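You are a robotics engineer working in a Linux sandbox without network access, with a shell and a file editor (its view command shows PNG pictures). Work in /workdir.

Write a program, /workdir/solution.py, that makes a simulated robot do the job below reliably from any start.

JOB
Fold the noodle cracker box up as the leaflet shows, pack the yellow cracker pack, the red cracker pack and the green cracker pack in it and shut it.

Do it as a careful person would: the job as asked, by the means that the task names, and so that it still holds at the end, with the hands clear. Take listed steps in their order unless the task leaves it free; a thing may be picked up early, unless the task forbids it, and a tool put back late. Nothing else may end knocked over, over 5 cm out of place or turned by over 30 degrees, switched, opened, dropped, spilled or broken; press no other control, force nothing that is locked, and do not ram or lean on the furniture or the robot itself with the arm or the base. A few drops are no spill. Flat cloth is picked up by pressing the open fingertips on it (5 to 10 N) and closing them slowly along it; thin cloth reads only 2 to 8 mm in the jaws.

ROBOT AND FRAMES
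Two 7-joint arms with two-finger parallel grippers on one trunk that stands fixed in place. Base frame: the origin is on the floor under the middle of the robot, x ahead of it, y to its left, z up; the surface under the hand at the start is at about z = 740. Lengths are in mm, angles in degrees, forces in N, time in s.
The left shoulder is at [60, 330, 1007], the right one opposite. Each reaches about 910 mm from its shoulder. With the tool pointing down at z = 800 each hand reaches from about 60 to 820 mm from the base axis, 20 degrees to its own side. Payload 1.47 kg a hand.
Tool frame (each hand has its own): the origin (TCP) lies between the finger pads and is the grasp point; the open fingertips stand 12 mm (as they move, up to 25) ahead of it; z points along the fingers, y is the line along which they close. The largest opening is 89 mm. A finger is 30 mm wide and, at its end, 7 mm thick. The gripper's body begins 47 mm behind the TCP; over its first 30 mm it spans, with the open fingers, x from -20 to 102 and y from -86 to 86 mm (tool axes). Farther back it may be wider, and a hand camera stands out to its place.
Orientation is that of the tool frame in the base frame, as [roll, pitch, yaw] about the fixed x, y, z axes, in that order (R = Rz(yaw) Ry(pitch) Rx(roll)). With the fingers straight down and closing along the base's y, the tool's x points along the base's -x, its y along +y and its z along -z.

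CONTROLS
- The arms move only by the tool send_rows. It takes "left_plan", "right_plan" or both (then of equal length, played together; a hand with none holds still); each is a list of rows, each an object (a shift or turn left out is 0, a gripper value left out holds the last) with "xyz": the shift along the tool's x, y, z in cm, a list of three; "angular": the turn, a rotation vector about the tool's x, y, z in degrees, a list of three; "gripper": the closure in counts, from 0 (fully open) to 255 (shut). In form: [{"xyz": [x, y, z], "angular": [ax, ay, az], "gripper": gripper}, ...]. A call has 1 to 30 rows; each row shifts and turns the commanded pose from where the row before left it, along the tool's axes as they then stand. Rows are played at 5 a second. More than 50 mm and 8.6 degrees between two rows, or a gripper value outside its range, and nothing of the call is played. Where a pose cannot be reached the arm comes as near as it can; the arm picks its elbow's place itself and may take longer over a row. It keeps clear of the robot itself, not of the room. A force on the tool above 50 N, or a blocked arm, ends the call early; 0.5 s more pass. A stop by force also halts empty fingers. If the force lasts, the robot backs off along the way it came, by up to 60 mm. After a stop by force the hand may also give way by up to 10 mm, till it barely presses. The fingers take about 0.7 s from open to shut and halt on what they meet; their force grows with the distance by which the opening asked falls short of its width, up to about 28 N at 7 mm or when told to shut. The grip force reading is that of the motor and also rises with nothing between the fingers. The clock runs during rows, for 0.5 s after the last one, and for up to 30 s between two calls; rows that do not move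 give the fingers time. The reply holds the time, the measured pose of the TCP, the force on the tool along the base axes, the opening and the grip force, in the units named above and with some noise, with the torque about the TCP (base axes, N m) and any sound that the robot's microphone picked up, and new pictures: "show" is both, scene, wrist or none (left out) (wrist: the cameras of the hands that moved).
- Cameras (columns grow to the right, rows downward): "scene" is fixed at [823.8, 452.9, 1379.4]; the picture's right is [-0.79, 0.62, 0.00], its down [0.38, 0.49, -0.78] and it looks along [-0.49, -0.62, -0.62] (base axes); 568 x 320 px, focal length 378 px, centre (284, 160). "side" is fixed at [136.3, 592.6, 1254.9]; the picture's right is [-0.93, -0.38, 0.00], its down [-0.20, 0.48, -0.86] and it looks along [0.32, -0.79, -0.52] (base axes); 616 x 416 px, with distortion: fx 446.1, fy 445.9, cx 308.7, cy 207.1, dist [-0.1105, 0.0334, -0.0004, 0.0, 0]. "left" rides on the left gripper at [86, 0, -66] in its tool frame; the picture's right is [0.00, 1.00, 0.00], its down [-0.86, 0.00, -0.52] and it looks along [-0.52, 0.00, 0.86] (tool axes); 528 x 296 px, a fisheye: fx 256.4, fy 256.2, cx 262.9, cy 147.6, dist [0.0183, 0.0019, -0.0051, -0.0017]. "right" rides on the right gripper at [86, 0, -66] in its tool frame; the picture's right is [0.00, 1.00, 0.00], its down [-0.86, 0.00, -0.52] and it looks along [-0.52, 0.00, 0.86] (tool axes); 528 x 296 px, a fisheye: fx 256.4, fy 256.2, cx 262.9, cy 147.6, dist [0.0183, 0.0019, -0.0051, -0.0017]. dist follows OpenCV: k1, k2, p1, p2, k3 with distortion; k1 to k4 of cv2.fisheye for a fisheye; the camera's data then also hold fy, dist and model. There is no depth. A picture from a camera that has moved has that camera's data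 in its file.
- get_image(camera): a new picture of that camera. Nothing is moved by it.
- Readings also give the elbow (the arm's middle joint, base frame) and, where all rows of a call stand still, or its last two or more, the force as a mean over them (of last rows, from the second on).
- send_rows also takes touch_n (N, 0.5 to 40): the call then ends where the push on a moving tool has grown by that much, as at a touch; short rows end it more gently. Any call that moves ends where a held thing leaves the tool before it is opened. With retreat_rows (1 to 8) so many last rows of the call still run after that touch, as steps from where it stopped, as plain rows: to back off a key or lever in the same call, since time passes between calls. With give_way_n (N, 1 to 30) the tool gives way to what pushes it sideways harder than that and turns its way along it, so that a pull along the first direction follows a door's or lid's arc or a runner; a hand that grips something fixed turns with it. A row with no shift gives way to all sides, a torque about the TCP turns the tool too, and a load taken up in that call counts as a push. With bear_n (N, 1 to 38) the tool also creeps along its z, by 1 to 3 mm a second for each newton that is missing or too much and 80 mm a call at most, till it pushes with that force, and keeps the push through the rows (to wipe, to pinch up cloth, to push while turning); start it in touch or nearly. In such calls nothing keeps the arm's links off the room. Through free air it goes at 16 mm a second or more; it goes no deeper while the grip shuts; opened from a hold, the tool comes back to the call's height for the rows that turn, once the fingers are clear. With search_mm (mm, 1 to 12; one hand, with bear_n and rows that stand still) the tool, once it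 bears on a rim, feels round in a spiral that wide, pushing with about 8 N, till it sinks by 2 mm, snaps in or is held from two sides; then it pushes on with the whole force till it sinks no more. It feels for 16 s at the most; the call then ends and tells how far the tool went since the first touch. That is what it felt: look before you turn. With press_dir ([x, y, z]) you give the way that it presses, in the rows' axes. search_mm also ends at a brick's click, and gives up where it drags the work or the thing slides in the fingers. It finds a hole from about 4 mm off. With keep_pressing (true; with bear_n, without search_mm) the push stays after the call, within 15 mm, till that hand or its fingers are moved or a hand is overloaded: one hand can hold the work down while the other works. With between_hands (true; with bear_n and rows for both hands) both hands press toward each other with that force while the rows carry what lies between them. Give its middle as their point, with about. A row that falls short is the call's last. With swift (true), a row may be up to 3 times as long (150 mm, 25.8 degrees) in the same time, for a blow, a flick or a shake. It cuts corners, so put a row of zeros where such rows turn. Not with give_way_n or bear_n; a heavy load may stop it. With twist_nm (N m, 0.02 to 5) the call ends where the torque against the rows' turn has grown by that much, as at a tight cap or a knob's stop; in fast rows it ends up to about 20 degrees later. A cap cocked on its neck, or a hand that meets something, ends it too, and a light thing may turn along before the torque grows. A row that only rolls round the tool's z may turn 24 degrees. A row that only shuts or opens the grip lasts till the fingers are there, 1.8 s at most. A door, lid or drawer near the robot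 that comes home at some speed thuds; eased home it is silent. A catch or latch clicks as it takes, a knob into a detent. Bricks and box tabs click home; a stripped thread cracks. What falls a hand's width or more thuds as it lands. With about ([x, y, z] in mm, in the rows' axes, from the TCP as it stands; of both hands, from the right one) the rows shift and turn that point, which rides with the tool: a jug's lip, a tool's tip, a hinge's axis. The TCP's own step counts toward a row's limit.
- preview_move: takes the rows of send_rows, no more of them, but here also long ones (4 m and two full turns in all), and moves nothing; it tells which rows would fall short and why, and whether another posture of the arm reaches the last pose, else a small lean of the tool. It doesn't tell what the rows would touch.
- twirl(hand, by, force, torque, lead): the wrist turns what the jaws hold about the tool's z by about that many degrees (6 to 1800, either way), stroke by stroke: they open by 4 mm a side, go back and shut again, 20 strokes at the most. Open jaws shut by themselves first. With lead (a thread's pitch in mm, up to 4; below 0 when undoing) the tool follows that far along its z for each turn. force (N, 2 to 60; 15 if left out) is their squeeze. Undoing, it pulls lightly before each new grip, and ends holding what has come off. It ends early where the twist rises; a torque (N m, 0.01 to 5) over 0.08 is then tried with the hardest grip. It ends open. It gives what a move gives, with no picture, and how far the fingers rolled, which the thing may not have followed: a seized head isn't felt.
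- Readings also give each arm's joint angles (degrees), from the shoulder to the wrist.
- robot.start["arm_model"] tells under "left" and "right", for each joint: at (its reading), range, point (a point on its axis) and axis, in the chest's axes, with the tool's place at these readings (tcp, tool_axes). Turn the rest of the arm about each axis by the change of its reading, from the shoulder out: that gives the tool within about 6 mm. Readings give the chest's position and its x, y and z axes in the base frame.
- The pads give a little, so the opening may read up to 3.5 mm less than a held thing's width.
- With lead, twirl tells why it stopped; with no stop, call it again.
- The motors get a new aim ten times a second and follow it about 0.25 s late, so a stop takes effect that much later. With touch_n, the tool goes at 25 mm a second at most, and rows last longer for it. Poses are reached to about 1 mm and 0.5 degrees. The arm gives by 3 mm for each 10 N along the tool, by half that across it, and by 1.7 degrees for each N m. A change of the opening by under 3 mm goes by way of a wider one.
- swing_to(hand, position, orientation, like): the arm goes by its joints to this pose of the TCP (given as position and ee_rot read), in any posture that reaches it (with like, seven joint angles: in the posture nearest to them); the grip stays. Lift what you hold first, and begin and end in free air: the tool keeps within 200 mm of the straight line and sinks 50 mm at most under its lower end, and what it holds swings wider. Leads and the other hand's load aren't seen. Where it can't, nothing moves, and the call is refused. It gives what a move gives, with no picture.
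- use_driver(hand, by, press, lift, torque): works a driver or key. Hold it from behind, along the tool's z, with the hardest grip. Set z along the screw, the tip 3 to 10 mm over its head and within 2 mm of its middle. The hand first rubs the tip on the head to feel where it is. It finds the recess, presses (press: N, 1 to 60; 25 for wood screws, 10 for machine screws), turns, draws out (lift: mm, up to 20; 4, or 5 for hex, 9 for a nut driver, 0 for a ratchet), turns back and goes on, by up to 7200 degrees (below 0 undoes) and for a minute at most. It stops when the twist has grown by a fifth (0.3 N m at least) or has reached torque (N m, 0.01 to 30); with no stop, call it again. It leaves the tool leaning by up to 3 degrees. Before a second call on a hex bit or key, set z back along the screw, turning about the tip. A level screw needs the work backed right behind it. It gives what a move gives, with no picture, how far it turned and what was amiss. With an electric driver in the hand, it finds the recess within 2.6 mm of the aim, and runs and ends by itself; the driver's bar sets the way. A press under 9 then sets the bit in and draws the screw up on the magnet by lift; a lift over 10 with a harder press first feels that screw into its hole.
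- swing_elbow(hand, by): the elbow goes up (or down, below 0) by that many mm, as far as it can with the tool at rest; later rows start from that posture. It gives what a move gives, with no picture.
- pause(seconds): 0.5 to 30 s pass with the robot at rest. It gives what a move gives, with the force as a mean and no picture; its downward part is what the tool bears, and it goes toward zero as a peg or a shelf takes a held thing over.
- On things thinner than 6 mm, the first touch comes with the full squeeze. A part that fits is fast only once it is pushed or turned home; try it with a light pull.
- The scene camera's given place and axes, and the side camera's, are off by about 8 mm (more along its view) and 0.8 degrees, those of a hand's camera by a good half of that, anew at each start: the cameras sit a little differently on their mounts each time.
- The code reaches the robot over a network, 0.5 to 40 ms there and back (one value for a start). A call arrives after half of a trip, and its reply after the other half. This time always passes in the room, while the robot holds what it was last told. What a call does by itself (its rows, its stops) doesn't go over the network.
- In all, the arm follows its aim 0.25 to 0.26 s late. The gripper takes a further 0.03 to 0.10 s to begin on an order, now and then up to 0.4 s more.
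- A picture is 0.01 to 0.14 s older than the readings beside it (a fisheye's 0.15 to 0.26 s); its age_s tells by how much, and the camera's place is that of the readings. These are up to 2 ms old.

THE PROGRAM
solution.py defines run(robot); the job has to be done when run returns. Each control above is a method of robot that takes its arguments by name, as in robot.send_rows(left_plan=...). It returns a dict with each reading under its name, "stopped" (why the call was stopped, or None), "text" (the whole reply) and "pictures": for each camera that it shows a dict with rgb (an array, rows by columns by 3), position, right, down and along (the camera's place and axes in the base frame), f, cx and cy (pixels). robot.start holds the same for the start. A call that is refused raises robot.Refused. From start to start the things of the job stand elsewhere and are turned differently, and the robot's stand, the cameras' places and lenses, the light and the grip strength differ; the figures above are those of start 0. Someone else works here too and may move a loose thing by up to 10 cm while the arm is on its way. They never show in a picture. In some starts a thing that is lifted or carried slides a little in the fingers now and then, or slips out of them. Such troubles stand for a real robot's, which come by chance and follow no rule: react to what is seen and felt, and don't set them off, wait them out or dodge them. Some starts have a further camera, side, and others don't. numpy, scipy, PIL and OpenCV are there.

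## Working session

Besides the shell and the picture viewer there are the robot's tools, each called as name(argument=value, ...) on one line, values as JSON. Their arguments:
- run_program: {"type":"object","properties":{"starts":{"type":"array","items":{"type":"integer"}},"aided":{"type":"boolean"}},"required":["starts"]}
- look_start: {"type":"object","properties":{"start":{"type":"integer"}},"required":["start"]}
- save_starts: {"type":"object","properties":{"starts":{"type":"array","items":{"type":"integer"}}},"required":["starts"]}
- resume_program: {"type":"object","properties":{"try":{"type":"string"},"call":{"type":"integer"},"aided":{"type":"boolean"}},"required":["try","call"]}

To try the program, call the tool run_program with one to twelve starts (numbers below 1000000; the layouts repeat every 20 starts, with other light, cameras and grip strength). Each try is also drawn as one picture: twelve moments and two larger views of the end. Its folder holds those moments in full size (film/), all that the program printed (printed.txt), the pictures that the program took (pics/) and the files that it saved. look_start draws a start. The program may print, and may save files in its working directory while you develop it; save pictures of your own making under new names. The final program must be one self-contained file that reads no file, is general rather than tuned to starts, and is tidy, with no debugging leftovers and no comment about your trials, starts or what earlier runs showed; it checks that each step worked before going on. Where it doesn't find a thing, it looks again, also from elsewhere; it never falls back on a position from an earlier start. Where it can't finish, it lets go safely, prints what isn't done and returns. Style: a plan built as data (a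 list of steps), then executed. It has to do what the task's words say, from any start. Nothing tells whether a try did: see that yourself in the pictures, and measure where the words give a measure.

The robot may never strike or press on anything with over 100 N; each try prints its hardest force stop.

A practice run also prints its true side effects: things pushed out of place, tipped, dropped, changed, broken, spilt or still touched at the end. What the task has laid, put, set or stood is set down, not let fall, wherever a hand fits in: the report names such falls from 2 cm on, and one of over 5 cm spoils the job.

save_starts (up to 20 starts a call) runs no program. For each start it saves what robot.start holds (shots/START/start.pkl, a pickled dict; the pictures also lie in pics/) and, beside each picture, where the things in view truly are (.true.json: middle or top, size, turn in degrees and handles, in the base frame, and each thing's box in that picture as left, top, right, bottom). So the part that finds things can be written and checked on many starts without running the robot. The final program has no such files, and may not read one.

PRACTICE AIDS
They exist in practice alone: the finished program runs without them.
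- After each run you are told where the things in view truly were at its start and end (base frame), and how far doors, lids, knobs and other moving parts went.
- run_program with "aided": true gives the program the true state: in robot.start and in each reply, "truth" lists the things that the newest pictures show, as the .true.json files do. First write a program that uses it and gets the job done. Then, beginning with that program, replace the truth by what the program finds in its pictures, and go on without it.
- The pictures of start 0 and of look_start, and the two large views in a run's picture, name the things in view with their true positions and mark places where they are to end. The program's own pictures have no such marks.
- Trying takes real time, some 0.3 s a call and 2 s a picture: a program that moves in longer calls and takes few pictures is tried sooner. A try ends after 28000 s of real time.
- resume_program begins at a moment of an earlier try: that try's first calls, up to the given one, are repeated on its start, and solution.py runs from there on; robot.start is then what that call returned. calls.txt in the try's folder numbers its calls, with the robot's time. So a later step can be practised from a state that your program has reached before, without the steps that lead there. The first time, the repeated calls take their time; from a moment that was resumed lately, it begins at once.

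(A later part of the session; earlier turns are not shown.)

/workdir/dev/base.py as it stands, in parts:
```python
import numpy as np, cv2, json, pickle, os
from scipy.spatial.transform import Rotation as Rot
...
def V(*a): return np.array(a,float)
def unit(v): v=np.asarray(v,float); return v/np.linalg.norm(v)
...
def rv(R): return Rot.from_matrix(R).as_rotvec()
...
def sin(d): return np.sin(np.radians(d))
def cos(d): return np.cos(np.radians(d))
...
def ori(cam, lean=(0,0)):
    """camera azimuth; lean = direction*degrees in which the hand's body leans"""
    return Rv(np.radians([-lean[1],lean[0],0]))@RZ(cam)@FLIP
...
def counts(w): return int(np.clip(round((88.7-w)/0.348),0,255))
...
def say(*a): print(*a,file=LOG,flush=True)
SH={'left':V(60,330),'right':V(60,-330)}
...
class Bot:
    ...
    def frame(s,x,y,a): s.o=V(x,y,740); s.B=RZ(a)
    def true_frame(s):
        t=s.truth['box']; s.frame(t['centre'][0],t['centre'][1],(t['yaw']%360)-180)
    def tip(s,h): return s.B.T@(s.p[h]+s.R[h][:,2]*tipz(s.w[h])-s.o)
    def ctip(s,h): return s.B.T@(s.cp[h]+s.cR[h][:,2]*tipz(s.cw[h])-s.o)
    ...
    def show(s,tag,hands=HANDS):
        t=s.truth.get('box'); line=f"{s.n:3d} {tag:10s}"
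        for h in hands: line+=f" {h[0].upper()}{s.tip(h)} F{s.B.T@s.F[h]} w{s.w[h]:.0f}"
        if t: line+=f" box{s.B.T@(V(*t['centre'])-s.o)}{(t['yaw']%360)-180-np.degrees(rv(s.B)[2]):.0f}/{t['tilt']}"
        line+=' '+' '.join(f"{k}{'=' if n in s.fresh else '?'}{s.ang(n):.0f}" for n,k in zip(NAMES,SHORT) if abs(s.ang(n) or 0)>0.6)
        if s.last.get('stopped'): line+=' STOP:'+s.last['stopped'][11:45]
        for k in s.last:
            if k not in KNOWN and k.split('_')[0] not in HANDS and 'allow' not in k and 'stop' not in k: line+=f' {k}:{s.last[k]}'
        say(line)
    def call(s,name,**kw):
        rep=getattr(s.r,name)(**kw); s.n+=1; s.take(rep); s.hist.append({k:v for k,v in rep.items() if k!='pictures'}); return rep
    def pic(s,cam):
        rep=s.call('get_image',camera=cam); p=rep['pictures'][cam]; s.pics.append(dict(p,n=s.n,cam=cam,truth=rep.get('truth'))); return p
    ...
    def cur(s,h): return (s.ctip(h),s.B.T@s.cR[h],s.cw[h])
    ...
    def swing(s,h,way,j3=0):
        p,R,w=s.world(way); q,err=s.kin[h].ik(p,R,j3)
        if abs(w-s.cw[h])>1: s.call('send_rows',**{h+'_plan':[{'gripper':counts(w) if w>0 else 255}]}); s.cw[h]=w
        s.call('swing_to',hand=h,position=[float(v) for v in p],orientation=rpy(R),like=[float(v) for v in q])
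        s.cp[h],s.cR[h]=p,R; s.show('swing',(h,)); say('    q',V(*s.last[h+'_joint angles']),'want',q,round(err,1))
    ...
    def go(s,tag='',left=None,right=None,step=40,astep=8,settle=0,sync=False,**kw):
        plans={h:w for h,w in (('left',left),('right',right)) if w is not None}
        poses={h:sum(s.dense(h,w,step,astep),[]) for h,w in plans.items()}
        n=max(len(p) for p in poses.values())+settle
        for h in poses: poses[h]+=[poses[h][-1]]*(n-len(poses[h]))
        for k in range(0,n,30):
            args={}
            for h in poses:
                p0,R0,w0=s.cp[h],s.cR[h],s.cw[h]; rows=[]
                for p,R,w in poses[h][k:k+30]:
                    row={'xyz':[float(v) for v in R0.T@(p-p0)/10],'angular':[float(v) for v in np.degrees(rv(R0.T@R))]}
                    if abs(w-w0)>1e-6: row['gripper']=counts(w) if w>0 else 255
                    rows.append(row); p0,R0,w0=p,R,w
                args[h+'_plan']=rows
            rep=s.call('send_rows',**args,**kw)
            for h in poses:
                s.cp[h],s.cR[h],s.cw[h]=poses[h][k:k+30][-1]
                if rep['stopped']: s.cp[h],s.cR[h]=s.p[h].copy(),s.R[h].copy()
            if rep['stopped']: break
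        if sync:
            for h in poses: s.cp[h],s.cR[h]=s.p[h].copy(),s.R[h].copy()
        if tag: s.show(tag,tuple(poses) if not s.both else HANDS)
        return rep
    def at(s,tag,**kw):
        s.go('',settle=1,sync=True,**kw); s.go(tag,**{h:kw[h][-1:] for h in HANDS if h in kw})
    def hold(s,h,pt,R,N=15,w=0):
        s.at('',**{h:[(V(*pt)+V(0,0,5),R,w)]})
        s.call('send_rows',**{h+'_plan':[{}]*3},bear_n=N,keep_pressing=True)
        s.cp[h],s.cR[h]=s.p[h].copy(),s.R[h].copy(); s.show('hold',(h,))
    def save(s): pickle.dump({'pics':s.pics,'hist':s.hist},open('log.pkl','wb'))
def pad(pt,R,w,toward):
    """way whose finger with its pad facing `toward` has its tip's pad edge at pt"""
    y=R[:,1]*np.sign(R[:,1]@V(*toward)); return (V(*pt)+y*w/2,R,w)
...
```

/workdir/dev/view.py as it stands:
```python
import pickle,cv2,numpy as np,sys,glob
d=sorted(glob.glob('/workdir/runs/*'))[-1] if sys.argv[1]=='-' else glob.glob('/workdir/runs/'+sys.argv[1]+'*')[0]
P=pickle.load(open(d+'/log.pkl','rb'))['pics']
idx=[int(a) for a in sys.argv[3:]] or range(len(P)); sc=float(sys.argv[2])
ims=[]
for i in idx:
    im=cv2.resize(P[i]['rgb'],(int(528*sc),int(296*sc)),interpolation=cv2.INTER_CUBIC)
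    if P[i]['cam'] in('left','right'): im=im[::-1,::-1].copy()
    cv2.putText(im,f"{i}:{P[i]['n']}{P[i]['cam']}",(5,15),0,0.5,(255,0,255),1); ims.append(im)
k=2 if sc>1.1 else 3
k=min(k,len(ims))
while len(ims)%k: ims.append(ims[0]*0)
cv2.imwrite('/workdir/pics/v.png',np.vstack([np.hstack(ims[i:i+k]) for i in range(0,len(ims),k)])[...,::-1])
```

View /workdir/pics/maps.png

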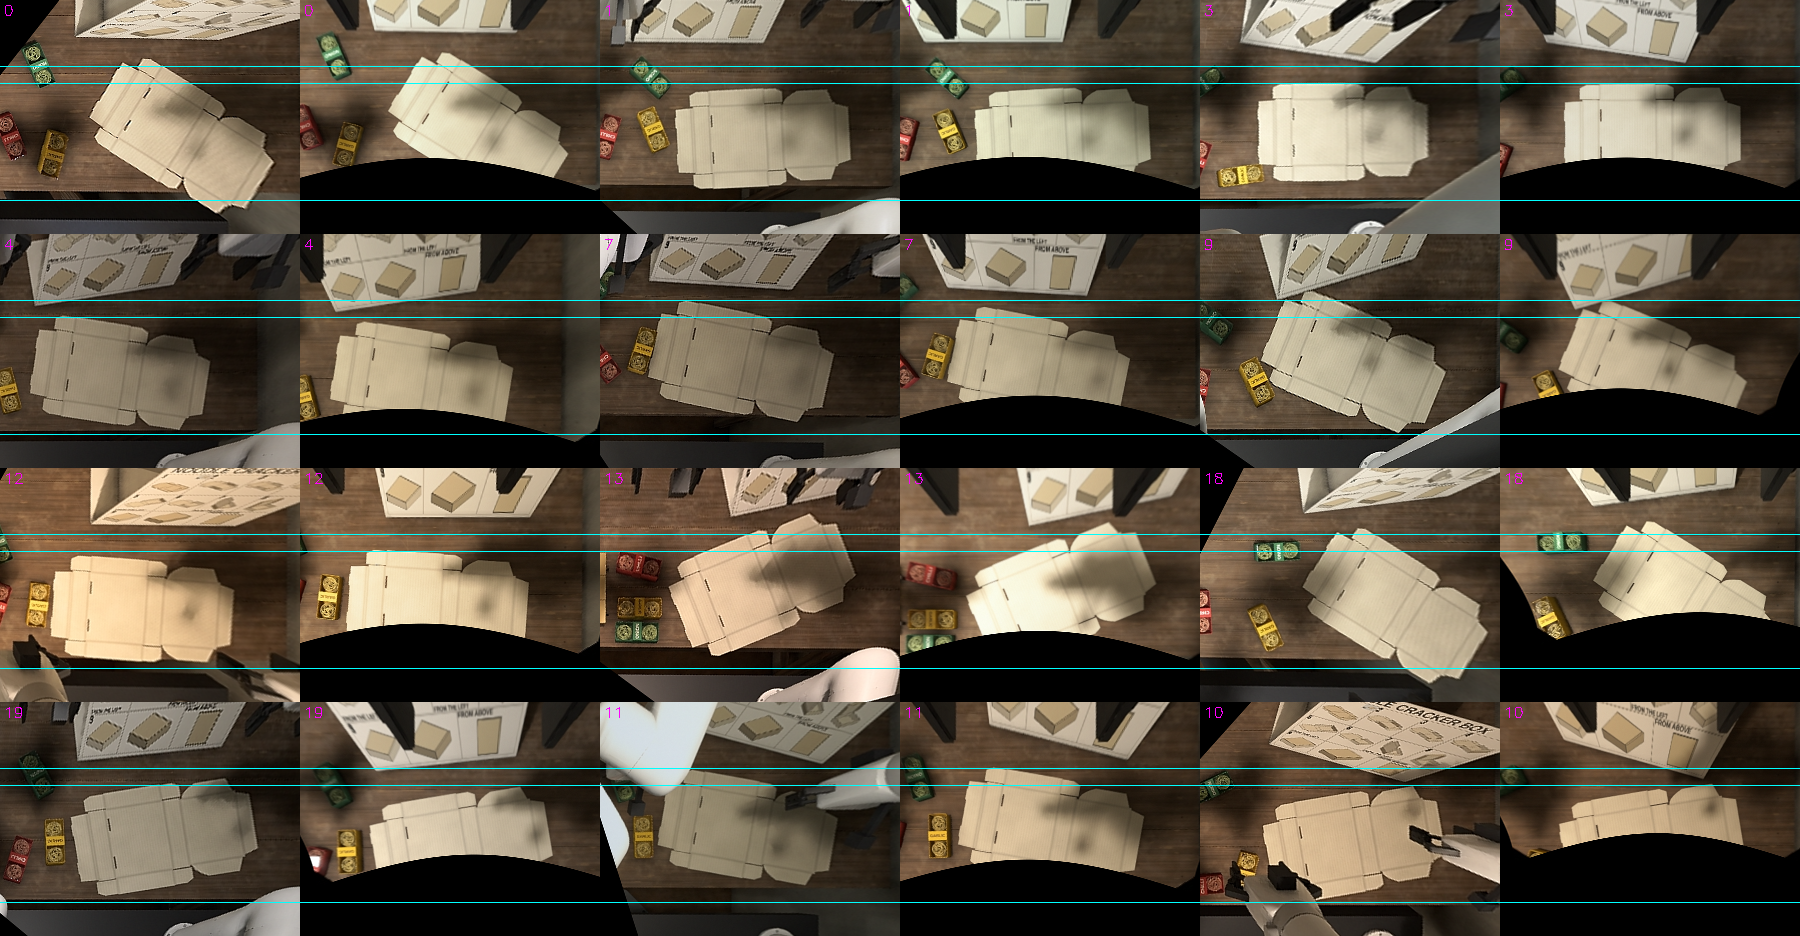

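```bash
cd /workdir
python3 - <<'EOF'
s=open('/workdir/dev/base.py').read()
old=s[s.index("        for k in range(0,n,30):"):s.index("        if sync:")]
new='''        k=0; again=0
        while k<n:
            args={}
            for h in poses:
                p0,R0,w0=s.cp[h],s.cR[h],s.cw[h]; rows=[]
                for p,R,w in poses[h][k:k+30]:
                    row={'xyz':[float(v) for v in R0.T@(p-p0)/10],'angular':[float(v) for v in np.degrees(rv(R0.T@R))]}
                    if abs(w-w0)>1e-6: row['gripper']=counts(w) if w>0 else 255
                    rows.append(row); p0,R0,w0=p,R,w
                args[h+'_plan']=rows
            rep=s.call('send_rows',**args,**kw); done=min(n,k+30)
            if rep['stopped']:
                m=re.search(r'row (\\d+)',rep['stopped']); done=k+(int(m.group(1)) if m else 1)
            for h in poses:
                s.cp[h],s.cR[h],s.cw[h]=poses[h][min(done,n)-1]
                if rep['stopped']: s.cp[h],s.cR[h]=s.p[h].copy(),s.R[h].copy()
            k=done
            if rep['stopped']:
                if 'held thing' in rep['stopped'] and again<4: again+=1; k=done-1; say('    (held-thing stop, going on)')
                else: break
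'''
s=s.replace(old,new).replace("import numpy as np, cv2, json, pickle, os","import numpy as np, cv2, json, pickle, os, re")
old=s[s.index("    def hold("):s.index("    def save(")]
new='''    def hold(s,h,pt,R,N=22,w=0):
        low=14.5*abs(R[2,0])+(w/2+5)*abs(R[2,1])
        s.at('',**{h:[(V(*pt)+V(0,0,low+25),R,w),(V(*pt)+V(0,0,low+5),R,w)]})
        s.call('send_rows',**{h+'_plan':[{}]*8},bear_n=N,keep_pressing=True,press_dir=[float(v) for v in -R[2]])
        s.cp[h],s.cR[h]=s.p[h].copy(),s.R[h].copy(); s.show('hold',(h,))
    def up(s,h,dz,**kw):
        t,R,w=s.cur(h); return s.go('',**{h:[(t+V(0,0,dz),R,w)]},sync=True,**kw)
'''
s=s.replace(old,new)
s=s.replace("        if s.last.get('stopped'): line","        for k in s.last:\n            if 'out of reach' in k or 'short' in k: line+=' REACH:'+str(s.last[k])[:60]\n        if s.last.get('stopped'): line").replace("and 'allow' not in k and 'stop' not in k","and 'allow' not in k and 'stop' not in k and 'reach' not in k")
s=s.replace('line=f"{s.n:3d} {tag:10s}"','line=f"{s.n:3d} {s.last.get(\'clock\',0):4.0f}s {tag:8s}"')
open('/workdir/dev/base.py','w').write(s)
EOF
cat > dev/prims.py <<'EOF'
Z=V(0,0,1); X=V(1,0,0); Y=V(0,1,0)
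def drag(b,h,x,y,a,cam=0,at=(0,0),W=60):
    R=ori(cam); pt=V(*at,3)
    b.at('',**{h:[(pt+Z*30,R,W),(pt+Z*3,R,W)]})
    b.call('send_rows',**{h+'_plan':[{}]*6},bear_n=12); b.cp[h],b.cR[h]=b.p[h].copy(),b.R[h].copy(); b.show('press',(h,))
    t=b.ctip(h); b.frame(x,y,a)
    b.go('drag',**{h:[(t,R,W)]},step=8,astep=2.5,bear_n=12,sync=True)
    b.up(h,40)
def catch(b,h,o,out,L,cam,W=70,N=9):
    R=ori(cam,3*out[:2]); P=lambda r,z:pad(o+out*r+Z*z,R,W,-out)
    b.at('',**{h:[P(L+7,25),P(L+7,3)]},step=25)
    b.at('low',**{h:[P(L+6,0.3)]},step=3)
    r=L-4
    for i in range(4):
        b.go('push',**{h:[P(r,0.3)]},step=3); f=(b.B.T@b.F[h])@out
        if f>N-2.5: break
        r-=min(4,(N-f)/2)
    return P,r
def arc(b,h,P,r,angles,tag='arc'):
    b.go(tag,**{h:[P(r*cos(t),0.3+(r+5)*sin(t)) for t in angles]},step=5)
def overfold(b,h,P,a,th,hold=3,L=48.3):
    r=L-1.3
    ways=[P(4.5+r*cos(a),r*sin(a)-8)]
    for t in range(int(a),56,8): ways.append(P(0.5+r*cos(t),r*sin(t)-8))
    ways.append(P(-1.5,32))
    for t in list(range(110,int(th)-10,20))+[th]: ways.append(P(38*cos(t),3+38*sin(t)))
    b.go('over',**{h:ways},step=8,settle=int(hold*5))
    b.go('off',**{h:[P(-5,42),P(25,40),P(30,75)]},step=20)
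def side(b,h,sg,cam,y):
    o=V(sg*101.5,y,0); name='left side' if sg>0 else 'right side'
    P,r=catch(b,h,o,sg*X,48.3,cam)
    arc(b,h,P,r,(4,8,14)); arc(b,h,P,r+1,(22,30,38,46,54))
    b.go('back',**{h:[P(45,45),P(54,25)]},step=15)
    overfold(b,h,P,25,138)
def ear(b,h,sg,end,a,cam0,Wend=12):
    """sg: side (+1 far), end: +1 front, -1 back"""
    u=V(sg*cos(a),0,sin(a)); n=V(-sg*sin(a),0,cos(a)); p=V(0,end,0); o=V(sg*101.5,83.3*end,1.5); turn=sg*end
    def way(psi,W,hh=22,gap=0):
        d=p*cos(psi)+n*sin(psi)
        A=o-25*p-n*(2+gap+15*cos(psi))+u*hh
        return (A+d*W/2,ori(cam0+turn*psi,(sg*(90-a),0)),W)
    b.at('',**{h:[way(0,60,85,5),way(0,60,60,5)]})
    b.go('ear',**{h:[way(0,60,22,5)]+[way(psi,W) for psi,W in ((20,60),(45,56),(70,44),(90,30),(90,Wend))]},step=12,settle=3)
    b.go('open',**{h:[way(90,30,22,3),way(90,30,85,3)]},step=20)
EOF
cat > dev/e6.py <<'EOF'
def main(b):
    b.true_frame()
    b.swing('left',((0,280,300),ori(0),0))
    b.swing('right',((-60,-40,330),ori(0),60))
    b.pic('right')
    drag(b,'right',385,-240,5)
    b.at('',right=[((-60,-40,330),ori(0),70)]); b.pic('right'); b.show('dragged'); b.true_frame()
    b.go('',left=[((55,45,100),ori(80),0)],right=[((-120,0,100),ori(-90),70)])
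    b.hold('left',(55,45,3),ori(80))
    side(b,'right',-1,-90,10)
    b.up('left',100); b.true_frame()
    b.go('',left=[((120,40,110),ori(90),70)],right=[((-55,-50,110),ori(-90),0)])
    b.hold('right',(-55,-50,3),ori(-90))
    side(b,'left',1,90,10)
    b.up('right',70); b.true_frame()
    b.go('',left=[((130,90,110),ori(0),60)])
    b.hold('right',(15,-58,3),ori(-90,(0,-12)))
    ear(b,'left',1,1,74,0)
    b.go('',left=[((-130,90,110),ori(0),60)])
    ear(b,'left',-1,1,74,0)
    b.at('',left=[((0,150,200),ori(0),70)]); b.pic('left'); b.show('ears'); b.true_frame()
EOF
cat dev/base.py dev/prims.py dev/e6.py > solution.py
```

```text
(no output)
```

run_program(starts=[1], aided=true)

```text
start 1: the program ran to its end; ended at 113 s after 67 calls; force stops 0; side effects: gift box is still touched; picture: runs/016_start1/film.png
truly, at the start (base frame, mm): noodle cracker box middle [388.0, -211.0, 741.0], turned -177.0 degrees; yellow cracker pack middle [407.0, 53.0, 750.0], turned 23.0 degrees; noodle cracker box inside top [388.0, -213.0, 743.0], turned -177.0 degrees; red cracker pack middle [385.0, 191.0, 750.0], turned -15.0 degrees; green cracker pack middle [566.0, 61.0, 750.0], turned -132.0 degrees; bamboo slat middle [405.0, 292.0, 756.0], turned 0.0 degrees; dowel cap middle [550.0, 330.0, 749.0], turned 90.0 degrees; bamboo slat middle [405.0, 346.0, 756.0], turned 0.0 degrees; dowel cap middle [605.0, 330.0, 749.0], turned 90.0 degrees; dowel cap middle [550.0, 385.0, 749.0], turned 90.0 degrees; bamboo slat middle [405.0, 400.0, 756.0], turned 0.0 degrees; dowel cap middle [605.0, 385.0, 749.0], turned 90.0 degrees; bamboo slat middle [405.0, 454.0, 756.0], turned 0.0 degrees; noodle cracker box front wall middle [382.0, -101.0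, 741.0], turned to -0.0 degrees (shut 90.0, open 0.0); noodle cracker box left side middle [513.0, -205.0, 741.0], turned to 0.0 degrees (shut 90.0, open 0.0); noodle cracker box wall top middle [380.0, -73.0, 741.0], turned to -0.0 degrees (shut 90.0, open 0.0)
truly, at the end (base frame, mm): noodle cracker box middle [394.0, -228.0, 741.0], turned -175.0 degrees; yellow cracker pack middle [407.0, 53.0, 750.0], turned 23.0 degrees; noodle cracker box inside top [394.0, -229.0, 743.0], turned -175.0 degrees; red cracker pack middle [385.0, 191.0, 750.0], turned -15.0 degrees; green cracker pack middle [566.0, 61.0, 750.0], turned -132.0 degrees; noodle cracker box back wall middle [403.0, -338.0, 741.0], turned to 0.1 degrees (shut 90.0, open 0.0); noodle cracker box left back ear middle [528.0, -327.0, 742.0], turned to 0.2 degrees (shut 90.0, open 0.0); noodle cracker box left side middle [519.0, -218.0, 742.0], turned to 0.4 degrees (shut 90.0, open 0.0); noodle cracker box right back ear middle [278.0, -348.0, 742.0], turned to 0.1 degrees (shut 90.0, open 0.0); noodle cracker box lid middle [411.0, -443.0, 742.0], turned to -0.1 degrees (shut 90.0, open 0.0); noodle cracker box right side middle [268.0, -238.0, 742.0], turned to 0.1 degrees (shut 90.0, open 0.0); noodle cracker box front wall middle [385.0, -117.0, 742.0], turned to 0.1 degrees (shut 90.0, open 0.0); noodle cracker box left lid wing middle [527.0, -437.0, 742.0], turned to 0.0 degrees (shut 90.0, open 0.0); noodle cracker box wall top middle [383.0, -90.0, 742.0], turned to -0.0 degrees (shut 90.0, open 0.0); noodle cracker box right lid wing middle [296.0, -456.0, 742.0], turned to 0.0 degrees (shut 90.0, open 0.0); noodle cracker box left front ear middle [510.0, -105.0, 742.0], turned to 0.0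 degrees (shut 90.0, open 0.0)
truly, parts that move: noodle cracker box front wall turns from 90 (shut) to 0 (open) degrees: -0 at the start, -0 to 0.1 on the way, 0.1 at the end; noodle cracker box left side turns from 90 (shut) to 0 (open) degrees: 0 at the start, 0 to 12.4 on the way, 0.4 at the end; noodle cracker box wall top turns from 90 (shut) to 0 (open) degrees: -0 at the start, -0 to -0 on the way, -0 at the end; noodle cracker box inner wall turns from 90 (shut) to 0 (open) degrees: -0 at the start, -0 to -0 on the way, -0 at the end; noodle cracker box left front ear turns from 90 (shut) to 0 (open) degrees: -0 at the start, -0 to -0 on the way, 0 at the end; noodle cracker box back wall turns from 90 (shut) to 0 (open) degrees: -0 at the start, -0 to 0.1 on the way, 0.1 at the end; noodle cracker box left back ear turns from 90 (shut) to 0 (open) degrees: 0 at the start, 0 to 0.2 on the way, 0.2 at the end; noodle cracker box right side turns from 90 (shut) to 0 (open) degrees: 0 at the start, 0 to 11 on the way, 0.1 at the end
```

```bash
cd /workdir; cat $(ls -d runs/* | tail -1)/log.txt; python3 dev/view.py - 1.1
```

```text
  2    6s swing    L[ -0.3 279.8 299.8] F[0.6 0.6 0.2] w0 box[0. 0. 1.]-0/0 
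    q [ 39.9 -13.7   0.  115.3   0.   78.6  42.9] want [ 39.8 -13.8   0.  115.4   0.   78.4  42.8] 0.0
  4   10s swing    R[-60.  -39.7 329.9] F[0.3 0.2 1. ] w60 box[0. 0. 1.]-0/0 
    q [ 15.3 -38.1   0.3 129.8   0.2  88.4  12.7] want [ 15.7 -38.1   0.  129.8  -0.   88.3  12.7] 0.0
  8   15s press    R[0.3 0.8 2.8] F[-3.4 -0.3 10.5] w61 box[0. 0. 1.]-0/0 
  9   17s drag     R[3.9 3.3 2.8] F[ 0.6  4.2 10.3] w62 box[ 4.2 13.7  1. ]-1/0 
    (held-thing stop, going on)
 14   22s dragged  L[ 15.2 308.4 299.9] F[-0.6  0.3 -0.5] w0 R[-59.6 -40.3 330.2] F[ 0.4  0.6 -0.4] w70 box[ 4.2 13.7  1. ]-1/0 
 18   29s hold     L[57.9 41.7  2.4] F[-3.1  5.  16.2] w0 box[ 0.9 -2.1  1. ]0/0 
 22   33s low      R[-120.4    9.9    2. ] F[-0.1  0.  -0.9] w70 box[ 0.9 -2.1  1. ]0/0 
 23   34s push     R[-113.     9.7    1.1] F[-4.6 -0.8  1. ] w70 box[ 0.9 -2.1  1. ]0/0 
 24   35s push     R[-112.4    9.3    1.2] F[-5.7 -0.5  3.4] w72 box[ 1.9 -2.1  1. ]0/0 
 25   36s push     R[-111.1    9.1    1.3] F[-7.8 -1.6  2.1] w72 box[ 1.9 -2.1  1. ]0/0 
    (held-thing stop, going on)
 27   38s arc      R[-109.4    8.5   11.2] F[-6.1 -1.7 -2.2] w71 box[ 2.8 -3.2  1. ]0/0 RS=11
 28   40s arc      R[-90.1  10.   40.2] F[0.8 0.  0. ] w70 box[ 3.8 -3.3  1. ]0/0 
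 29   41s back     R[-120.2    9.4   27.5] F[ 0.  -0.9 -0.7] w70 box[ 3.8 -3.3  1. ]0/0 
 31   48s over     R[-37.6  10.   30.2] F[-3.7  0.1  1.5] w70 box[ 3.8 -3.3  1. ]0/0 
 32   51s off      R[-94.7   9.6  78.1] F[0.2 0.1 0.6] w70 box[ 3.8 -3.3  1. ]0/0 
 37   58s hold     R[-54.6 -49.5   2.3] F[-6.6 -2.  19.1] w0 box[ 1.  -0.1  1. ]0/0 
 41   63s low      L[120.9   9.9   2.7] F[-0.6 -0.4  0.5] w70 box[1.1 0.9 1. ]0/0 
 42   64s push     L[114.7  11.7   3. ] F[ 5.  -1.   1.5] w71 box[1.1 0.9 1. ]0/0 LS=1
 43   65s push     L[114.5  11.9   3.5] F[ 5.2 -1.3 -0.1] w71 box[1.1 0.9 1. ]0/0 LS=2
 44   66s push     L[114.   12.2   3.6] F[ 8.3 -0.6 -0.2] w72 box[1.1 0.9 1. ]0/0 LS=2
 45   67s arc      L[112.3  13.4  12.6] F[ 8.5  0.6 -1.5] w72 box[0.1 1.  1. ]0/0 LS=12
 46   69s arc      L[91.6  9.8 40.4] F[ 1.4 -0.2 -0.5] w70 box[1.1 1.9 1. ]1/0 
 47   71s back     L[120.7   9.8  27. ] F[ 0.7 -0.  -0.2] w70 box[1.1 1.9 1. ]1/0 
 49   78s over     L[39.  10.4 30.8] F[ 0.1 -0.1 -0.2] w70 box[1.1 1.9 1. ]1/0 
 50   80s off      L[97.4 10.4 77.4] F[-0.1  0.   0.1] w70 box[1.1 1.9 1. ]1/0 
 55   88s hold     R[ 15.4 -58.3   5.2] F[-6.9  1.1 18.7] w0 box[0. 0. 1.]0/0 
 58   95s ear      L[103.5  57.9  22.9] F[-0.  -0.1  0.2] w12 box[ 1.  -0.1  1. ]0/0 
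 59   97s open     L[115.2  58.   84.7] F[-0.2  0.2 -1.1] w30 box[ 0.9 -1.1  1. ]0/0 
 63  107s ear      L[-103.5   58.    23.9] F[-0.2  0.2  0.1] w12 box[ 1.9 -1.2  1. ]0/0 
 64  109s open     L[-114.8   57.4   86.9] F[0.9 0.2 1.1] w30 box[ 1.9 -1.2  1. ]0/0 
 67  113s ears     L[  0.1 150.4 199.4] F[ 0.2  0.4 -0.6] w70 R[ 16.7 -58.8   5.3] F[-6.3  2.5 23.4] w0 box[ 1.9 -1.2  1. ]0/0 
```

```bash
cd /workdir && python3 - <<'EOF'
s=open('dev/prims.py').read()
old=s[s.index("def catch("):s.index("def overfold(")]
new='''def catch(b,h,o,out,L,cam,W=70,N=14):
    R=ori(cam,3*out[:2]); P=lambda r,z:pad(o+out*r+Z*z,R,W,-out)
    b.at('',**{h:[P(L+7,25),P(L+7,3)]},step=25)
    b.at('low',**{h:[P(L+6,0.0)]},step=3)
    r=L-6
    for i in range(4):
        b.go('push',**{h:[P(r,0.0)]},step=3); f=(b.B.T@b.F[h])@out
        if f>N-2.5: break
        r-=min(4,(N-f)/1.7)
    return P,r
def arc(b,h,P,r,L,angles,tag='arc'):
    b.go(tag,**{h:[P(L*cos(t)-(L-r)*cos(t/2),L*sin(t)) for t in angles]},step=5)
def lift(b,h,o,out,L,cam,top=54):
    for tries in range(3):
        P,r=catch(b,h,o,out,L,cam,N=14+2*tries)
        ok=True
        for part in ((4,8,14),(20,26),(34,42),(48,top)):
            arc(b,h,P,r,L,part)
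            if (b.B.T@b.F[h])@out<2.5: ok=False; break
        if ok: return P
        b.go('',**{h:[P(L+7,40)]})
    raise RuntimeError('lift')
'''
s=s.replace(old,new)
old=s[s.index("    P,r=catch(b,h,o,sg*X"):s.index("    b.go('back'")]
s=s.replace(old,"    P=lift(b,h,o,sg*X,48.3,cam)\n")
open('dev/prims.py','w').write(s)
s=open('dev/e6.py').read()
old=s[s.index("    b.swing('left'"):s.index("    b.go('',left=[((55")]
open('dev/e7.py','w').write(s.replace(old,''))
s=open('dev/base.py').read().replace("def hold(s,h,pt,R,N=22","def hold(s,h,pt,R,N=30")
open('dev/base.py','w').write(s)
EOF
cat > r.sh <<'EOF'
#!/bin/bash
cd /workdir; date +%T; cat $(ls -d runs/* | tail -1)/log.txt; tail -n 8 $(ls -d runs/* | tail -1)/printed.txt; python3 dev/view.py - ${1:-1.1} 2>/dev/null
EOF
chmod +x r.sh; cat dev/base.py dev/prims.py dev/e7.py > solution.py; head -20 runs/016_start1/calls.txt
```

```text
1 1.3 s send_rows
2 5.6 s swing_to
3 6.7 s send_rows
4 10.3 s swing_to
5 10.3 s get_image
6 12.8 s send_rows
7 13.6 s send_rows
8 15.2 s send_rows
9 16.6 s send_rows
10 17.4 s send_rows
11 18.1 s send_rows
12 20.9 s send_rows
13 21.6 s send_rows
14 21.6 s get_image
15 24.7 s send_rows
16 26.0 s send_rows
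17 26.7 s send_rows
18 28.8 s send_rows
19 30.6 s send_rows
20 31.3 s send_rows
```

resume_program(try="016_start1", call=14, aided=true)

```text
start 1: the program crashed; ended at 60 s after 34 calls; force stops 1, the hardest at 50 N; side effects: gift box is still touched; picture: runs/017_start1/film.png
truly, at the start (base frame, mm): noodle cracker box middle [388.0, -211.0, 741.0], turned -177.0 degrees; yellow cracker pack middle [407.0, 53.0, 750.0], turned 23.0 degrees; noodle cracker box inside top [388.0, -213.0, 743.0], turned -177.0 degrees; red cracker pack middle [385.0, 191.0, 750.0], turned -15.0 degrees; green cracker pack middle [566.0, 61.0, 750.0], turned -132.0 degrees; bamboo slat middle [405.0, 292.0, 756.0], turned 0.0 degrees; dowel cap middle [550.0, 330.0, 749.0], turned 90.0 degrees; bamboo slat middle [405.0, 346.0, 756.0], turned 0.0 degrees; dowel cap middle [605.0, 330.0, 749.0], turned 90.0 degrees; dowel cap middle [550.0, 385.0, 749.0], turned 90.0 degrees; bamboo slat middle [405.0, 400.0, 756.0], turned 0.0 degrees; dowel cap middle [605.0, 385.0, 749.0], turned 90.0 degrees; bamboo slat middle [405.0, 454.0, 756.0], turned 0.0 degrees; noodle cracker box front wall middle [382.0, -101.0, 741.0], turned to -0.0 degrees (shut 90.0, open 0.0); noodle cracker box left side middle [513.0, -205.0, 741.0], turned to 0.0 degrees (shut 90.0, open 0.0); noodle cracker box wall top middle [380.0, -73.0, 741.0], turned to -0.0 degrees (shut 90.0, open 0.0)
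truly, at the end (base frame, mm): noodle cracker box middle [404.0, -229.0, 741.0], turned -177.0 degrees; yellow cracker pack middle [407.0, 53.0, 750.0], turned 23.0 degrees; noodle cracker box inside top [404.0, -230.0, 743.0], turned -177.0 degrees; red cracker pack middle [385.0, 191.0, 750.0], turned -15.0 degrees; green cracker pack middle [566.0, 61.0, 750.0], turned -132.0 degrees; noodle cracker box right side middle [279.0, -235.0, 742.0], turned to 1.4 degrees (shut 90.0, open 0.0); noodle cracker box front wall middle [399.0, -118.0, 742.0], turned to 0.0 degrees (shut 90.0, open 0.0); noodle cracker box left side middle [530.0, -222.0, 742.0], turned to 0.1 degrees (shut 90.0, open 0.0); noodle cracker box wall top middle [397.0, -91.0, 742.0], turned to -0.0 degrees (shut 90.0, open 0.0); noodle cracker box left front ear middle [524.0, -110.0, 742.0], turned to 0.0 degrees (shut 90.0, open 0.0); noodle cracker box right front ear middle [273.0, -122.0, 742.0], turned to 0.0 degrees (shut 90.0, open 0.0); noodle cracker box inner wall middle [396.0, -64.0, 742.0], turned to -0.0 degrees (shut 90.0, open 0.0); noodle cracker box right back ear middle [284.0, -345.0, 742.0], turned to 0.1 degrees (shut 90.0, open 0.0); noodle cracker box back wall middle [410.0, -339.0, 741.0], turned to 0.0 degrees (shut 90.0, open 0.0); noodle cracker box left back ear middle [535.0, -332.0, 742.0], turned to 0.2 degrees (shut 90.0, open 0.0); noodle cracker box right lid wing middle [300.0, -453.0, 742.0], turned to 0.0 degrees (shut 90.0, open 0.0)
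truly, parts that move: noodle cracker box front wall turns from 90 (shut) to 0 (open) degrees: -0 at the start, -0 to 0.1 on the way, 0 at the end; noodle cracker box left side turns from 90 (shut) to 0 (open) degrees: 0 at the start, 0 to 0.1 on the way, 0.1 at the end; noodle cracker box wall top turns from 90 (shut) to 0 (open) degrees: -0 at the start, -0 to -0 on the way, -0 at the end; noodle cracker box inner wall turns from 90 (shut) to 0 (open) degrees: -0 at the start, -0 to -0 on the way, -0 at the end; noodle cracker box left front ear turns from 90 (shut) to 0 (open) degrees: -0 at the start, -0 to -0 on the way, 0 at the end; noodle cracker box back wall turns from 90 (shut) to 0 (open) degrees: -0 at the start, -0 to -0 on the way, 0 at the end; noodle cracker box left back ear turns from 90 (shut) to 0 (open) degrees: 0 at the start, 0 to 0.2 on the way, 0.2 at the end; noodle cracker box right side turns from 90 (shut) to 0 (open) degrees: 0 at the start, 0 to 1.4 on the way, 1.4 at the end
Traceback (most recent call last):
  File "solution.py", line 166, in run
    try: main(b)
         ~~~~^^^
  File "solution.py", line 225, in main
    side(b,'right',-1,-90,10)
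    ~~~~^^^^^^^^^^^^^^^^^^^^^
  File "solution.py", line 208, in side
    P=lift(b,h,o,sg*X,48.3,cam)
  File "solution.py", line 197, in lift
    raise RuntimeError('lift')
RuntimeError: lift
```

```bash
/workdir/r.sh
```

```text
06:48:20
  4   29s hold     L[57.5 42.1  2.2] F[-4.8  7.2 21.3] w0 box[ 0.9 -2.1  1. ]0/0 
  8   33s low      R[-120.7   10.1    2. ] F[-0.2  0.1 -0.1] w70 box[ 0.9 -2.1  1. ]0/0 
  9   34s push     R[-111.6    8.4    1.3] F[-6.9 -0.3  2.8] w72 box[ 1.8 -3.1  1. ]0/0 
 10   36s push     R[-109.7    7.9    1.3] F[-0.6 -1.2  2.7] w69 box[ 4.8 -3.3  1. ]0/0  STOP:row 2 (left hand): the force on th
 11   37s push     R[-107.1    8.     0.8] F[-12.8  -1.5   7. ] w73 box[ 5.8 -3.4  1. ]0/0 
    (held-thing stop, going on)
 13   39s arc      R[-100.4    9.9   13.3] F[ 0.6 -0.   0.3] w70 box[14.8 -3.   2. ]-1/0 RS=1
 18   44s low      R[-121.4    9.6    1.3] F[-0.3 -1.1  0.1] w70 box[14.8 -3.   1. ]-1/0 RS=1
 19   45s push     R[-109.2    9.     1.2] F[ 0.6  0.8 -0.8] w70 box[14.8 -3.   2. ]-1/0 RS=1
 20   46s push     R[-107.3    9.6    1.5] F[-4.5  1.5  1.1] w71 box[14.8 -3.   1. ]-1/0 RS=1
 21   47s push     R[-106.7    9.5    1.3] F[-12.1   4.5   2.8] w72 box[14.8 -3.   1. ]-1/0 RS=1
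 22   48s push     R[-106.1    9.1    0.8] F[-18.1   3.6   8.3] w74 box[14.8 -3.   1. ]-1/0 RS=1
 23   49s arc      R[-97.8   9.2  13.7] F[-0.2  0.5 -0.3] w70 box[14.8 -3.   1. ]-1/0 RS=1
 28   54s low      R[-120.7    9.7    1.9] F[0.2 0.5 0.4] w70 box[14.8 -3.   1. ]-1/0 RS=1
 29   55s push     R[-109.     9.6    1.6] F[0.3 0.1 0.6] w70 box[14.8 -3.   1. ]-1/0 RS=1
 30   56s push     R[-107.2    9.6    1.5] F[-5.3 -0.5  2.7] w72 box[14.8 -3.   1. ]-1/0 RS=1
 31   57s push     R[-106.2    9.3    1.7] F[-11.5   4.1   2. ] w73 box[14.8 -3.   1. ]-1/0 RS=1
 32   58s push     R[-105.     9.1    1.6] F[-15.4  -0.4   8. ] w73 box[15.8 -3.1  1. ]-1/0 RS=1
 33   59s arc      R[-93.8  10.7  13.5] F[ 0.  -1.3  0.1] w69 box[15.8 -3.1  1. ]-1/0 RS=1
  File "solution.py", line 225, in main
    side(b,'right',-1,-90,10)
    ~~~~^^^^^^^^^^^^^^^^^^^^^
  File "solution.py", line 208, in side
    P=lift(b,h,o,sg*X,48.3,cam)
  File "solution.py", line 197, in lift
    raise RuntimeError('lift')
RuntimeError: lift
```

```bash
cd /workdir && cat > dev/h.py <<'EOF'
import pickle,glob,sys,numpy as np
np.set_printoptions(suppress=True,precision=1,linewidth=200)
d=sorted(glob.glob('/workdir/runs/*'))[-1] if sys.argv[1]=='-' else glob.glob('/workdir/runs/'+sys.argv[1]+'*')[0]
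H=pickle.load(open(d+'/log.pkl','rb'))['hist']; h=sys.argv[2]
for i in range(int(sys.argv[3]),int(sys.argv[4])+1):
    r=H[i-1]
    if h+'_position' not in r: continue
    print(i,r['clock'],r[h+'_position'],r[h+'_ee_rot'],'F',r[h+'_wrist_force'],'T',r[h+'_torque'],'w',r[h+'_grip_width'],r[h+'_grip_force'],{k:v for k,v in r.items() if ('press' in k or 'sound' in k or 'hear' in k or k=='stopped') and v})
EOF
python3 dev/h.py - left 3 12; python3 dev/h.py - right 8 13; echo; python3 dev/h.py 016 left 18 28;  python3 dev/h.py 016 right 37 46; python3 dev/h.py 016 right 7 11
```

```text
3 26.6 [440.3, -176.9, 772.2] [179.9, 0.0, 83.8] F [-0.4, 0.4, 0.4] T [-0.02, -0.01, -0.01] w 0.0 20.0 {}
4 28.7 [442.3, -179.9, 766.7] [179.6, 0.2, 84.2] F [-6.9, 9.7, 30.4] T [0.3, 0.18, -0.03] w 0.0 21.8 {'left_still pressing with': 30}
5 30.5 [442.4, -180.0, 766.7] [179.6, 0.2, 84.3] F [-7.1, 8.7, 31.3] T [0.32, 0.17, -0.02] w 0.0 22.1 {'left_still pressing with': 30}
6 31.2 [442.4, -180.1, 766.7] [179.5, 0.2, 84.3] F [-7.0, 9.5, 30.8] T [0.35, 0.16, -0.03] w 0.0 21.9 {'left_still pressing with': 30}
7 32.3 [442.5, -180.1, 766.7] [179.5, 0.3, 84.3] F [-7.4, 9.3, 30.3] T [0.32, 0.17, -0.01] w 0.0 22.2 {'left_still pressing with': 30}
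8 33.0 [442.5, -180.2, 766.7] [179.5, 0.2, 84.3] F [-6.3, 8.9, 28.3] T [0.3, 0.13, 0.0] w 0.0 21.8 {'left_still pressing with': 30}
9 34.3 [443.4, -180.6, 766.7] [179.4, 0.3, 84.3] F [-5.7, 7.1, 29.4] T [0.3, 0.14, 0.03] w 0.0 21.9 {'left_still pressing with': 30}
10 35.5 [443.9, -180.7, 767.4] [179.4, 0.4, 84.4] F [0.3, 1.6, 2.4] T [0.07, 0.04, 0.02] w 0.0 22.2 {'stopped': 'stopped in row 2 (left hand): the force on the tool passed its limit at 50 N (the readings are from after the stop); the commanded pose is now the measured one'}
11 36.8 [444.0, -181.0, 767.4] [179.3, 0.4, 84.3] F [0.5, -0.4, 1.9] T [0.04, -0.04, -0.01] w 0.0 22.4 {}
12 38.0 [443.4, -181.2, 767.4] [179.4, 0.5, 84.3] F [0.4, 0.1, 1.2] T [-0.02, 0.0, -0.01] w 0.0 22.1 {'stopped': 'stopped in row 4 (right hand): the held thing left the tool; the commanded pose is now the measured one'}
8 33.0 [265.9, -224.4, 760.3] [-176.8, 0.0, -85.9] F [-0.2, 0.1, -0.1] T [0.02, -0.02, 0.03] w 70.3 0.1 {'left_still pressing with': 30}
9 34.3 [275.2, -225.4, 759.2] [-177.3, -0.1, -85.9] F [-6.9, -0.8, 2.8] T [0.02, 0.04, 0.05] w 71.7 3.6 {'left_still pressing with': 30}
10 35.5 [277.1, -225.8, 759.9] [-177.1, -0.1, -85.9] F [-0.5, -1.2, 2.7] T [-0.01, -0.11, -0.04] w 69.2 0.9 {'stopped': 'stopped in row 2 (left hand): the force on the tool passed its limit at 50 N (the readings are from after the stop); the commanded pose is now the measured one'}
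11 36.8 [280.0, -225.4, 758.4] [-178.2, -0.3, -85.9] F [-12.7, -2.4, 7.0] T [-0.07, 0.08, -0.09] w 72.7 9.3 {}
12 38.0 [286.0, -222.4, 765.5] [-177.4, 0.1, -86.0] F [-0.3, 1.0, 0.6] T [0.0, 0.02, -0.03] w 72.7 0.5 {'stopped': 'stopped in row 4 (right hand): the held thing left the tool; the commanded pose is now the measured one'}
13 39.2 [286.3, -223.2, 771.8] [-177.4, 0.1, -86.0] F [0.6, 0.0, 0.3] T [0.0, -0.01, -0.04] w 69.7 0.0 {}

18 28.8 [442.6, -180.2, 766.9] [179.3, 0.3, 84.2] F [-4.2, 5.8, 22.7] T [0.2, 0.05, -0.03] w 0.1 21.9 {'left_still pressing with': 22}
19 30.6 [442.6, -180.3, 766.9] [179.3, 0.3, 84.2] F [-4.5, 5.5, 22.0] T [0.18, 0.1, -0.03] w 0.1 22.0 {'left_still pressing with': 22}
20 31.3 [442.6, -180.3, 766.9] [179.3, 0.3, 84.2] F [-3.8, 5.6, 22.0] T [0.21, 0.06, 0.04] w 0.1 22.4 {'left_still pressing with': 22}
21 32.2 [442.7, -180.3, 766.9] [179.3, 0.3, 84.2] F [-4.3, 5.6, 21.4] T [0.22, 0.09, 0.02] w 0.1 21.6 {'left_still pressing with': 22}
22 32.9 [442.7, -180.3, 766.9] [179.3, 0.3, 84.2] F [-4.3, 4.2, 21.7] T [0.15, 0.02, 0.01] w 0.1 22.2 {'left_still pressing with': 22}
23 34.2 [442.7, -180.4, 766.9] [179.3, 0.3, 84.2] F [-3.7, 4.9, 21.7] T [0.16, 0.08, -0.05] w 0.1 21.9 {'left_still pressing with': 22}
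24 34.9 [443.0, -180.5, 766.9] [179.2, 0.3, 84.2] F [-2.6, 3.8, 21.3] T [0.21, 0.05, 0.03] w 0.1 21.9 {'left_still pressing with': 22}
25 35.6 [443.7, -180.6, 766.9] [179.1, 0.3, 84.3] F [-1.5, 3.2, 20.2] T [0.16, 0.06, 0.01] w 0.1 21.7 {'left_still pressing with': 22}
26 36.6 [444.1, -180.7, 766.9] [179.1, 0.4, 84.3] F [-2.3, 2.6, 21.3] T [0.17, 0.03, 0.04] w 0.1 21.5 {'stopped': 'stopped in row 3 (right hand): the held thing left the tool; the commanded pose is now the measured one', 'left_still pressing with': 22}
27 37.5 [444.6, -180.9, 767.0] [179.1, 0.4, 84.4] F [-2.7, 3.6, 22.2] T [0.19, 0.05, 0.02] w 0.1 21.5 {'left_still pressing with': 22}
28 40.0 [445.0, -181.1, 766.9] [179.0, 0.4, 84.4] F [-0.4, 2.7, 20.8] T [0.18, 0.03, 0.06] w 0.1 22.2 {'left_still pressing with': 22}
37 58.5 [339.9, -282.2, 766.9] [-179.9, -0.1, -86.1] F [-6.9, -3.4, 21.4] T [-0.02, 0.15, 0.0] w 0.2 22.0 {'right_still pressing with': 22}
38 60.2 [340.0, -282.1, 766.9] [-179.9, -0.1, -86.1] F [-6.5, -3.1, 20.6] T [-0.05, 0.16, 0.02] w 0.2 22.1 {'right_still pressing with': 22}
39 61.2 [340.1, -282.1, 766.9] [-179.9, -0.1, -86.1] F [-6.6, -3.7, 23.3] T [-0.02, 0.14, 0.01] w 0.2 22.3 {'right_still pressing with': 22}
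40 62.1 [340.2, -282.0, 766.9] [-179.8, -0.1, -86.1] F [-7.1, -3.8, 21.0] T [-0.03, 0.15, 0.01] w 0.2 22.1 {'right_still pressing with': 22}
41 63.0 [340.2, -282.0, 766.9] [-179.8, -0.1, -86.1] F [-6.2, -3.2, 21.1] T [-0.02, 0.14, -0.02] w 0.2 21.8 {'right_still pressing with': 22}
42 64.3 [340.3, -281.9, 766.9] [-179.9, -0.1, -86.0] F [-7.2, -4.3, 21.5] T [-0.07, 0.2, 0.05] w 0.2 22.0 {'right_still pressing with': 22}
43 65.0 [340.3, -281.9, 766.9] [-179.9, -0.1, -86.0] F [-6.9, -2.3, 22.1] T [-0.03, 0.15, 0.05] w 0.2 21.8 {'right_still pressing with': 22}
44 65.7 [340.2, -281.7, 766.9] [-179.9, -0.1, -85.9] F [-6.9, -3.7, 21.4] T [-0.05, 0.18, 0.13] w 0.2 22.1 {'right_still pressing with': 22}
45 66.8 [340.0, -281.5, 767.0] [180.0, 0.0, -85.9] F [-8.5, 0.3, 22.1] T [0.02, 0.2, -0.02] w 0.2 21.6 {'right_still pressing with': 22}
46 69.3 [340.2, -281.5, 767.0] [-179.9, 0.0, -85.8] F [-7.6, 0.5, 22.5] T [0.0, 0.19, 0.05] w 0.2 22.0 {'right_still pressing with': 22}
7 13.6 [388.2, -210.4, 767.2] [-180.0, 0.0, 2.9] F [-0.2, -0.8, 0.5] T [0.02, 0.01, 0.0] w 60.0 0.1 {}
8 15.2 [388.3, -210.2, 763.4] [-180.0, 0.0, 2.9] F [-3.2, -0.8, 10.9] T [-0.05, 0.07, 0.02] w 61.2 2.8 {}
9 16.6 [388.4, -236.6, 763.3] [-179.4, -0.5, 5.1] F [0.2, 4.2, 10.3] T [0.25, 0.13, -0.06] w 61.7 4.2 {}
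10 17.4 [387.6, -237.8, 782.2] [-179.7, -0.3, 5.1] F [-0.3, -0.4, 0.8] T [0.0, 0.01, 0.02] w 60.0 0.0 {'stopped': 'stopped in row 1 (right hand): the held thing left the tool; the commanded pose is now the measured one'}
11 18.1 [386.9, -236.8, 802.4] [-179.4, -0.6, 5.1] F [-0.2, -0.5, 0.0] T [-0.01, -0.01, 0.01] w 60.0 0.0 {}
```

```bash
cd /workdir && python3 - <<'EOF'
s=open('dev/prims.py').read()
old=s[s.index("def catch("):s.index("def overfold(")]
new='''def radial(b,h):
    d=b.p[h][:2]-SH[h]; return b.B.T@V(*unit(d),0)
def catch(b,h,o,out,L,cam,W=70,N=12,z0=0.3):
    R=ori(cam,3*out[:2]); P=lambda r,z:pad(o+out*r+Z*z,R,W,-out)
    zt=lambda:b.tip(h)[2]-(P(0,0)[0][2])
    b.at('',**{h:[P(L+7,25),P(L+7,3)]},step=25)
    b.at('low',**{h:[P(L+5,z0)]},step=3)
    r=L-4; k=-0.25*(radial(b,h)@out); z=z0+(z0-zt())+k*3
    for i in range(5):
        b.go('push',**{h:[P(r,z)]},step=3); f=(b.B.T@b.F[h])@out
        if f>N-2: break
        d=min(4,(N-f)/1.8); r-=d; z+=k*d+min(0.8,max(0,z0-zt()))
    return P,r,z
def arc(b,h,P,r,z,L,angles,tag='arc'):
    b.go(tag,**{h:[P(L*cos(t)-(L-r)*cos(t/2),z+L*sin(t)) for t in angles]},step=5)
def lift(b,h,o,out,L,cam,top=54):
    for tries in range(3):
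        P,r,z=catch(b,h,o,out,L,cam,N=12+1.5*tries)
        ok=True
        for part in ((4,8,14),(20,26),(34,42),(48,top)):
            arc(b,h,P,r,z,L,part)
            if (b.B.T@b.F[h])@out<2.5: ok=False; break
        if ok: return P
        b.go('',**{h:[P(L+7,40)]}); b.true_frame()
    raise RuntimeError('lift')
'''
s=s.replace(old,new)
open('dev/prims.py','w').write(s)
s=open('dev/base.py').read().replace("def hold(s,h,pt,R,N=30","def hold(s,h,pt,R,N=24")
s=s.replace("""        s.call('send_rows',**{h+'_plan':[{}]*8},bear_n=N""","""        d=s.p[h][:2]-SH[h]; d=-s.cR[h].T@V(*unit(d),0)*N*0.14/10/5
        s.call('send_rows',**{h+'_plan':[{}]*2+[{'xyz':[float(v) for v in d]}]*5+[{}]*3},bear_n=N""")
s=s.replace("    try: main(b)\n","    try: main(b)\n    except RuntimeError as e: say('FAILED',e)\n")
open('dev/base.py','w').write(s)
EOF
cat dev/base.py dev/prims.py dev/e7.py > solution.py
```

```text
(no output)
```

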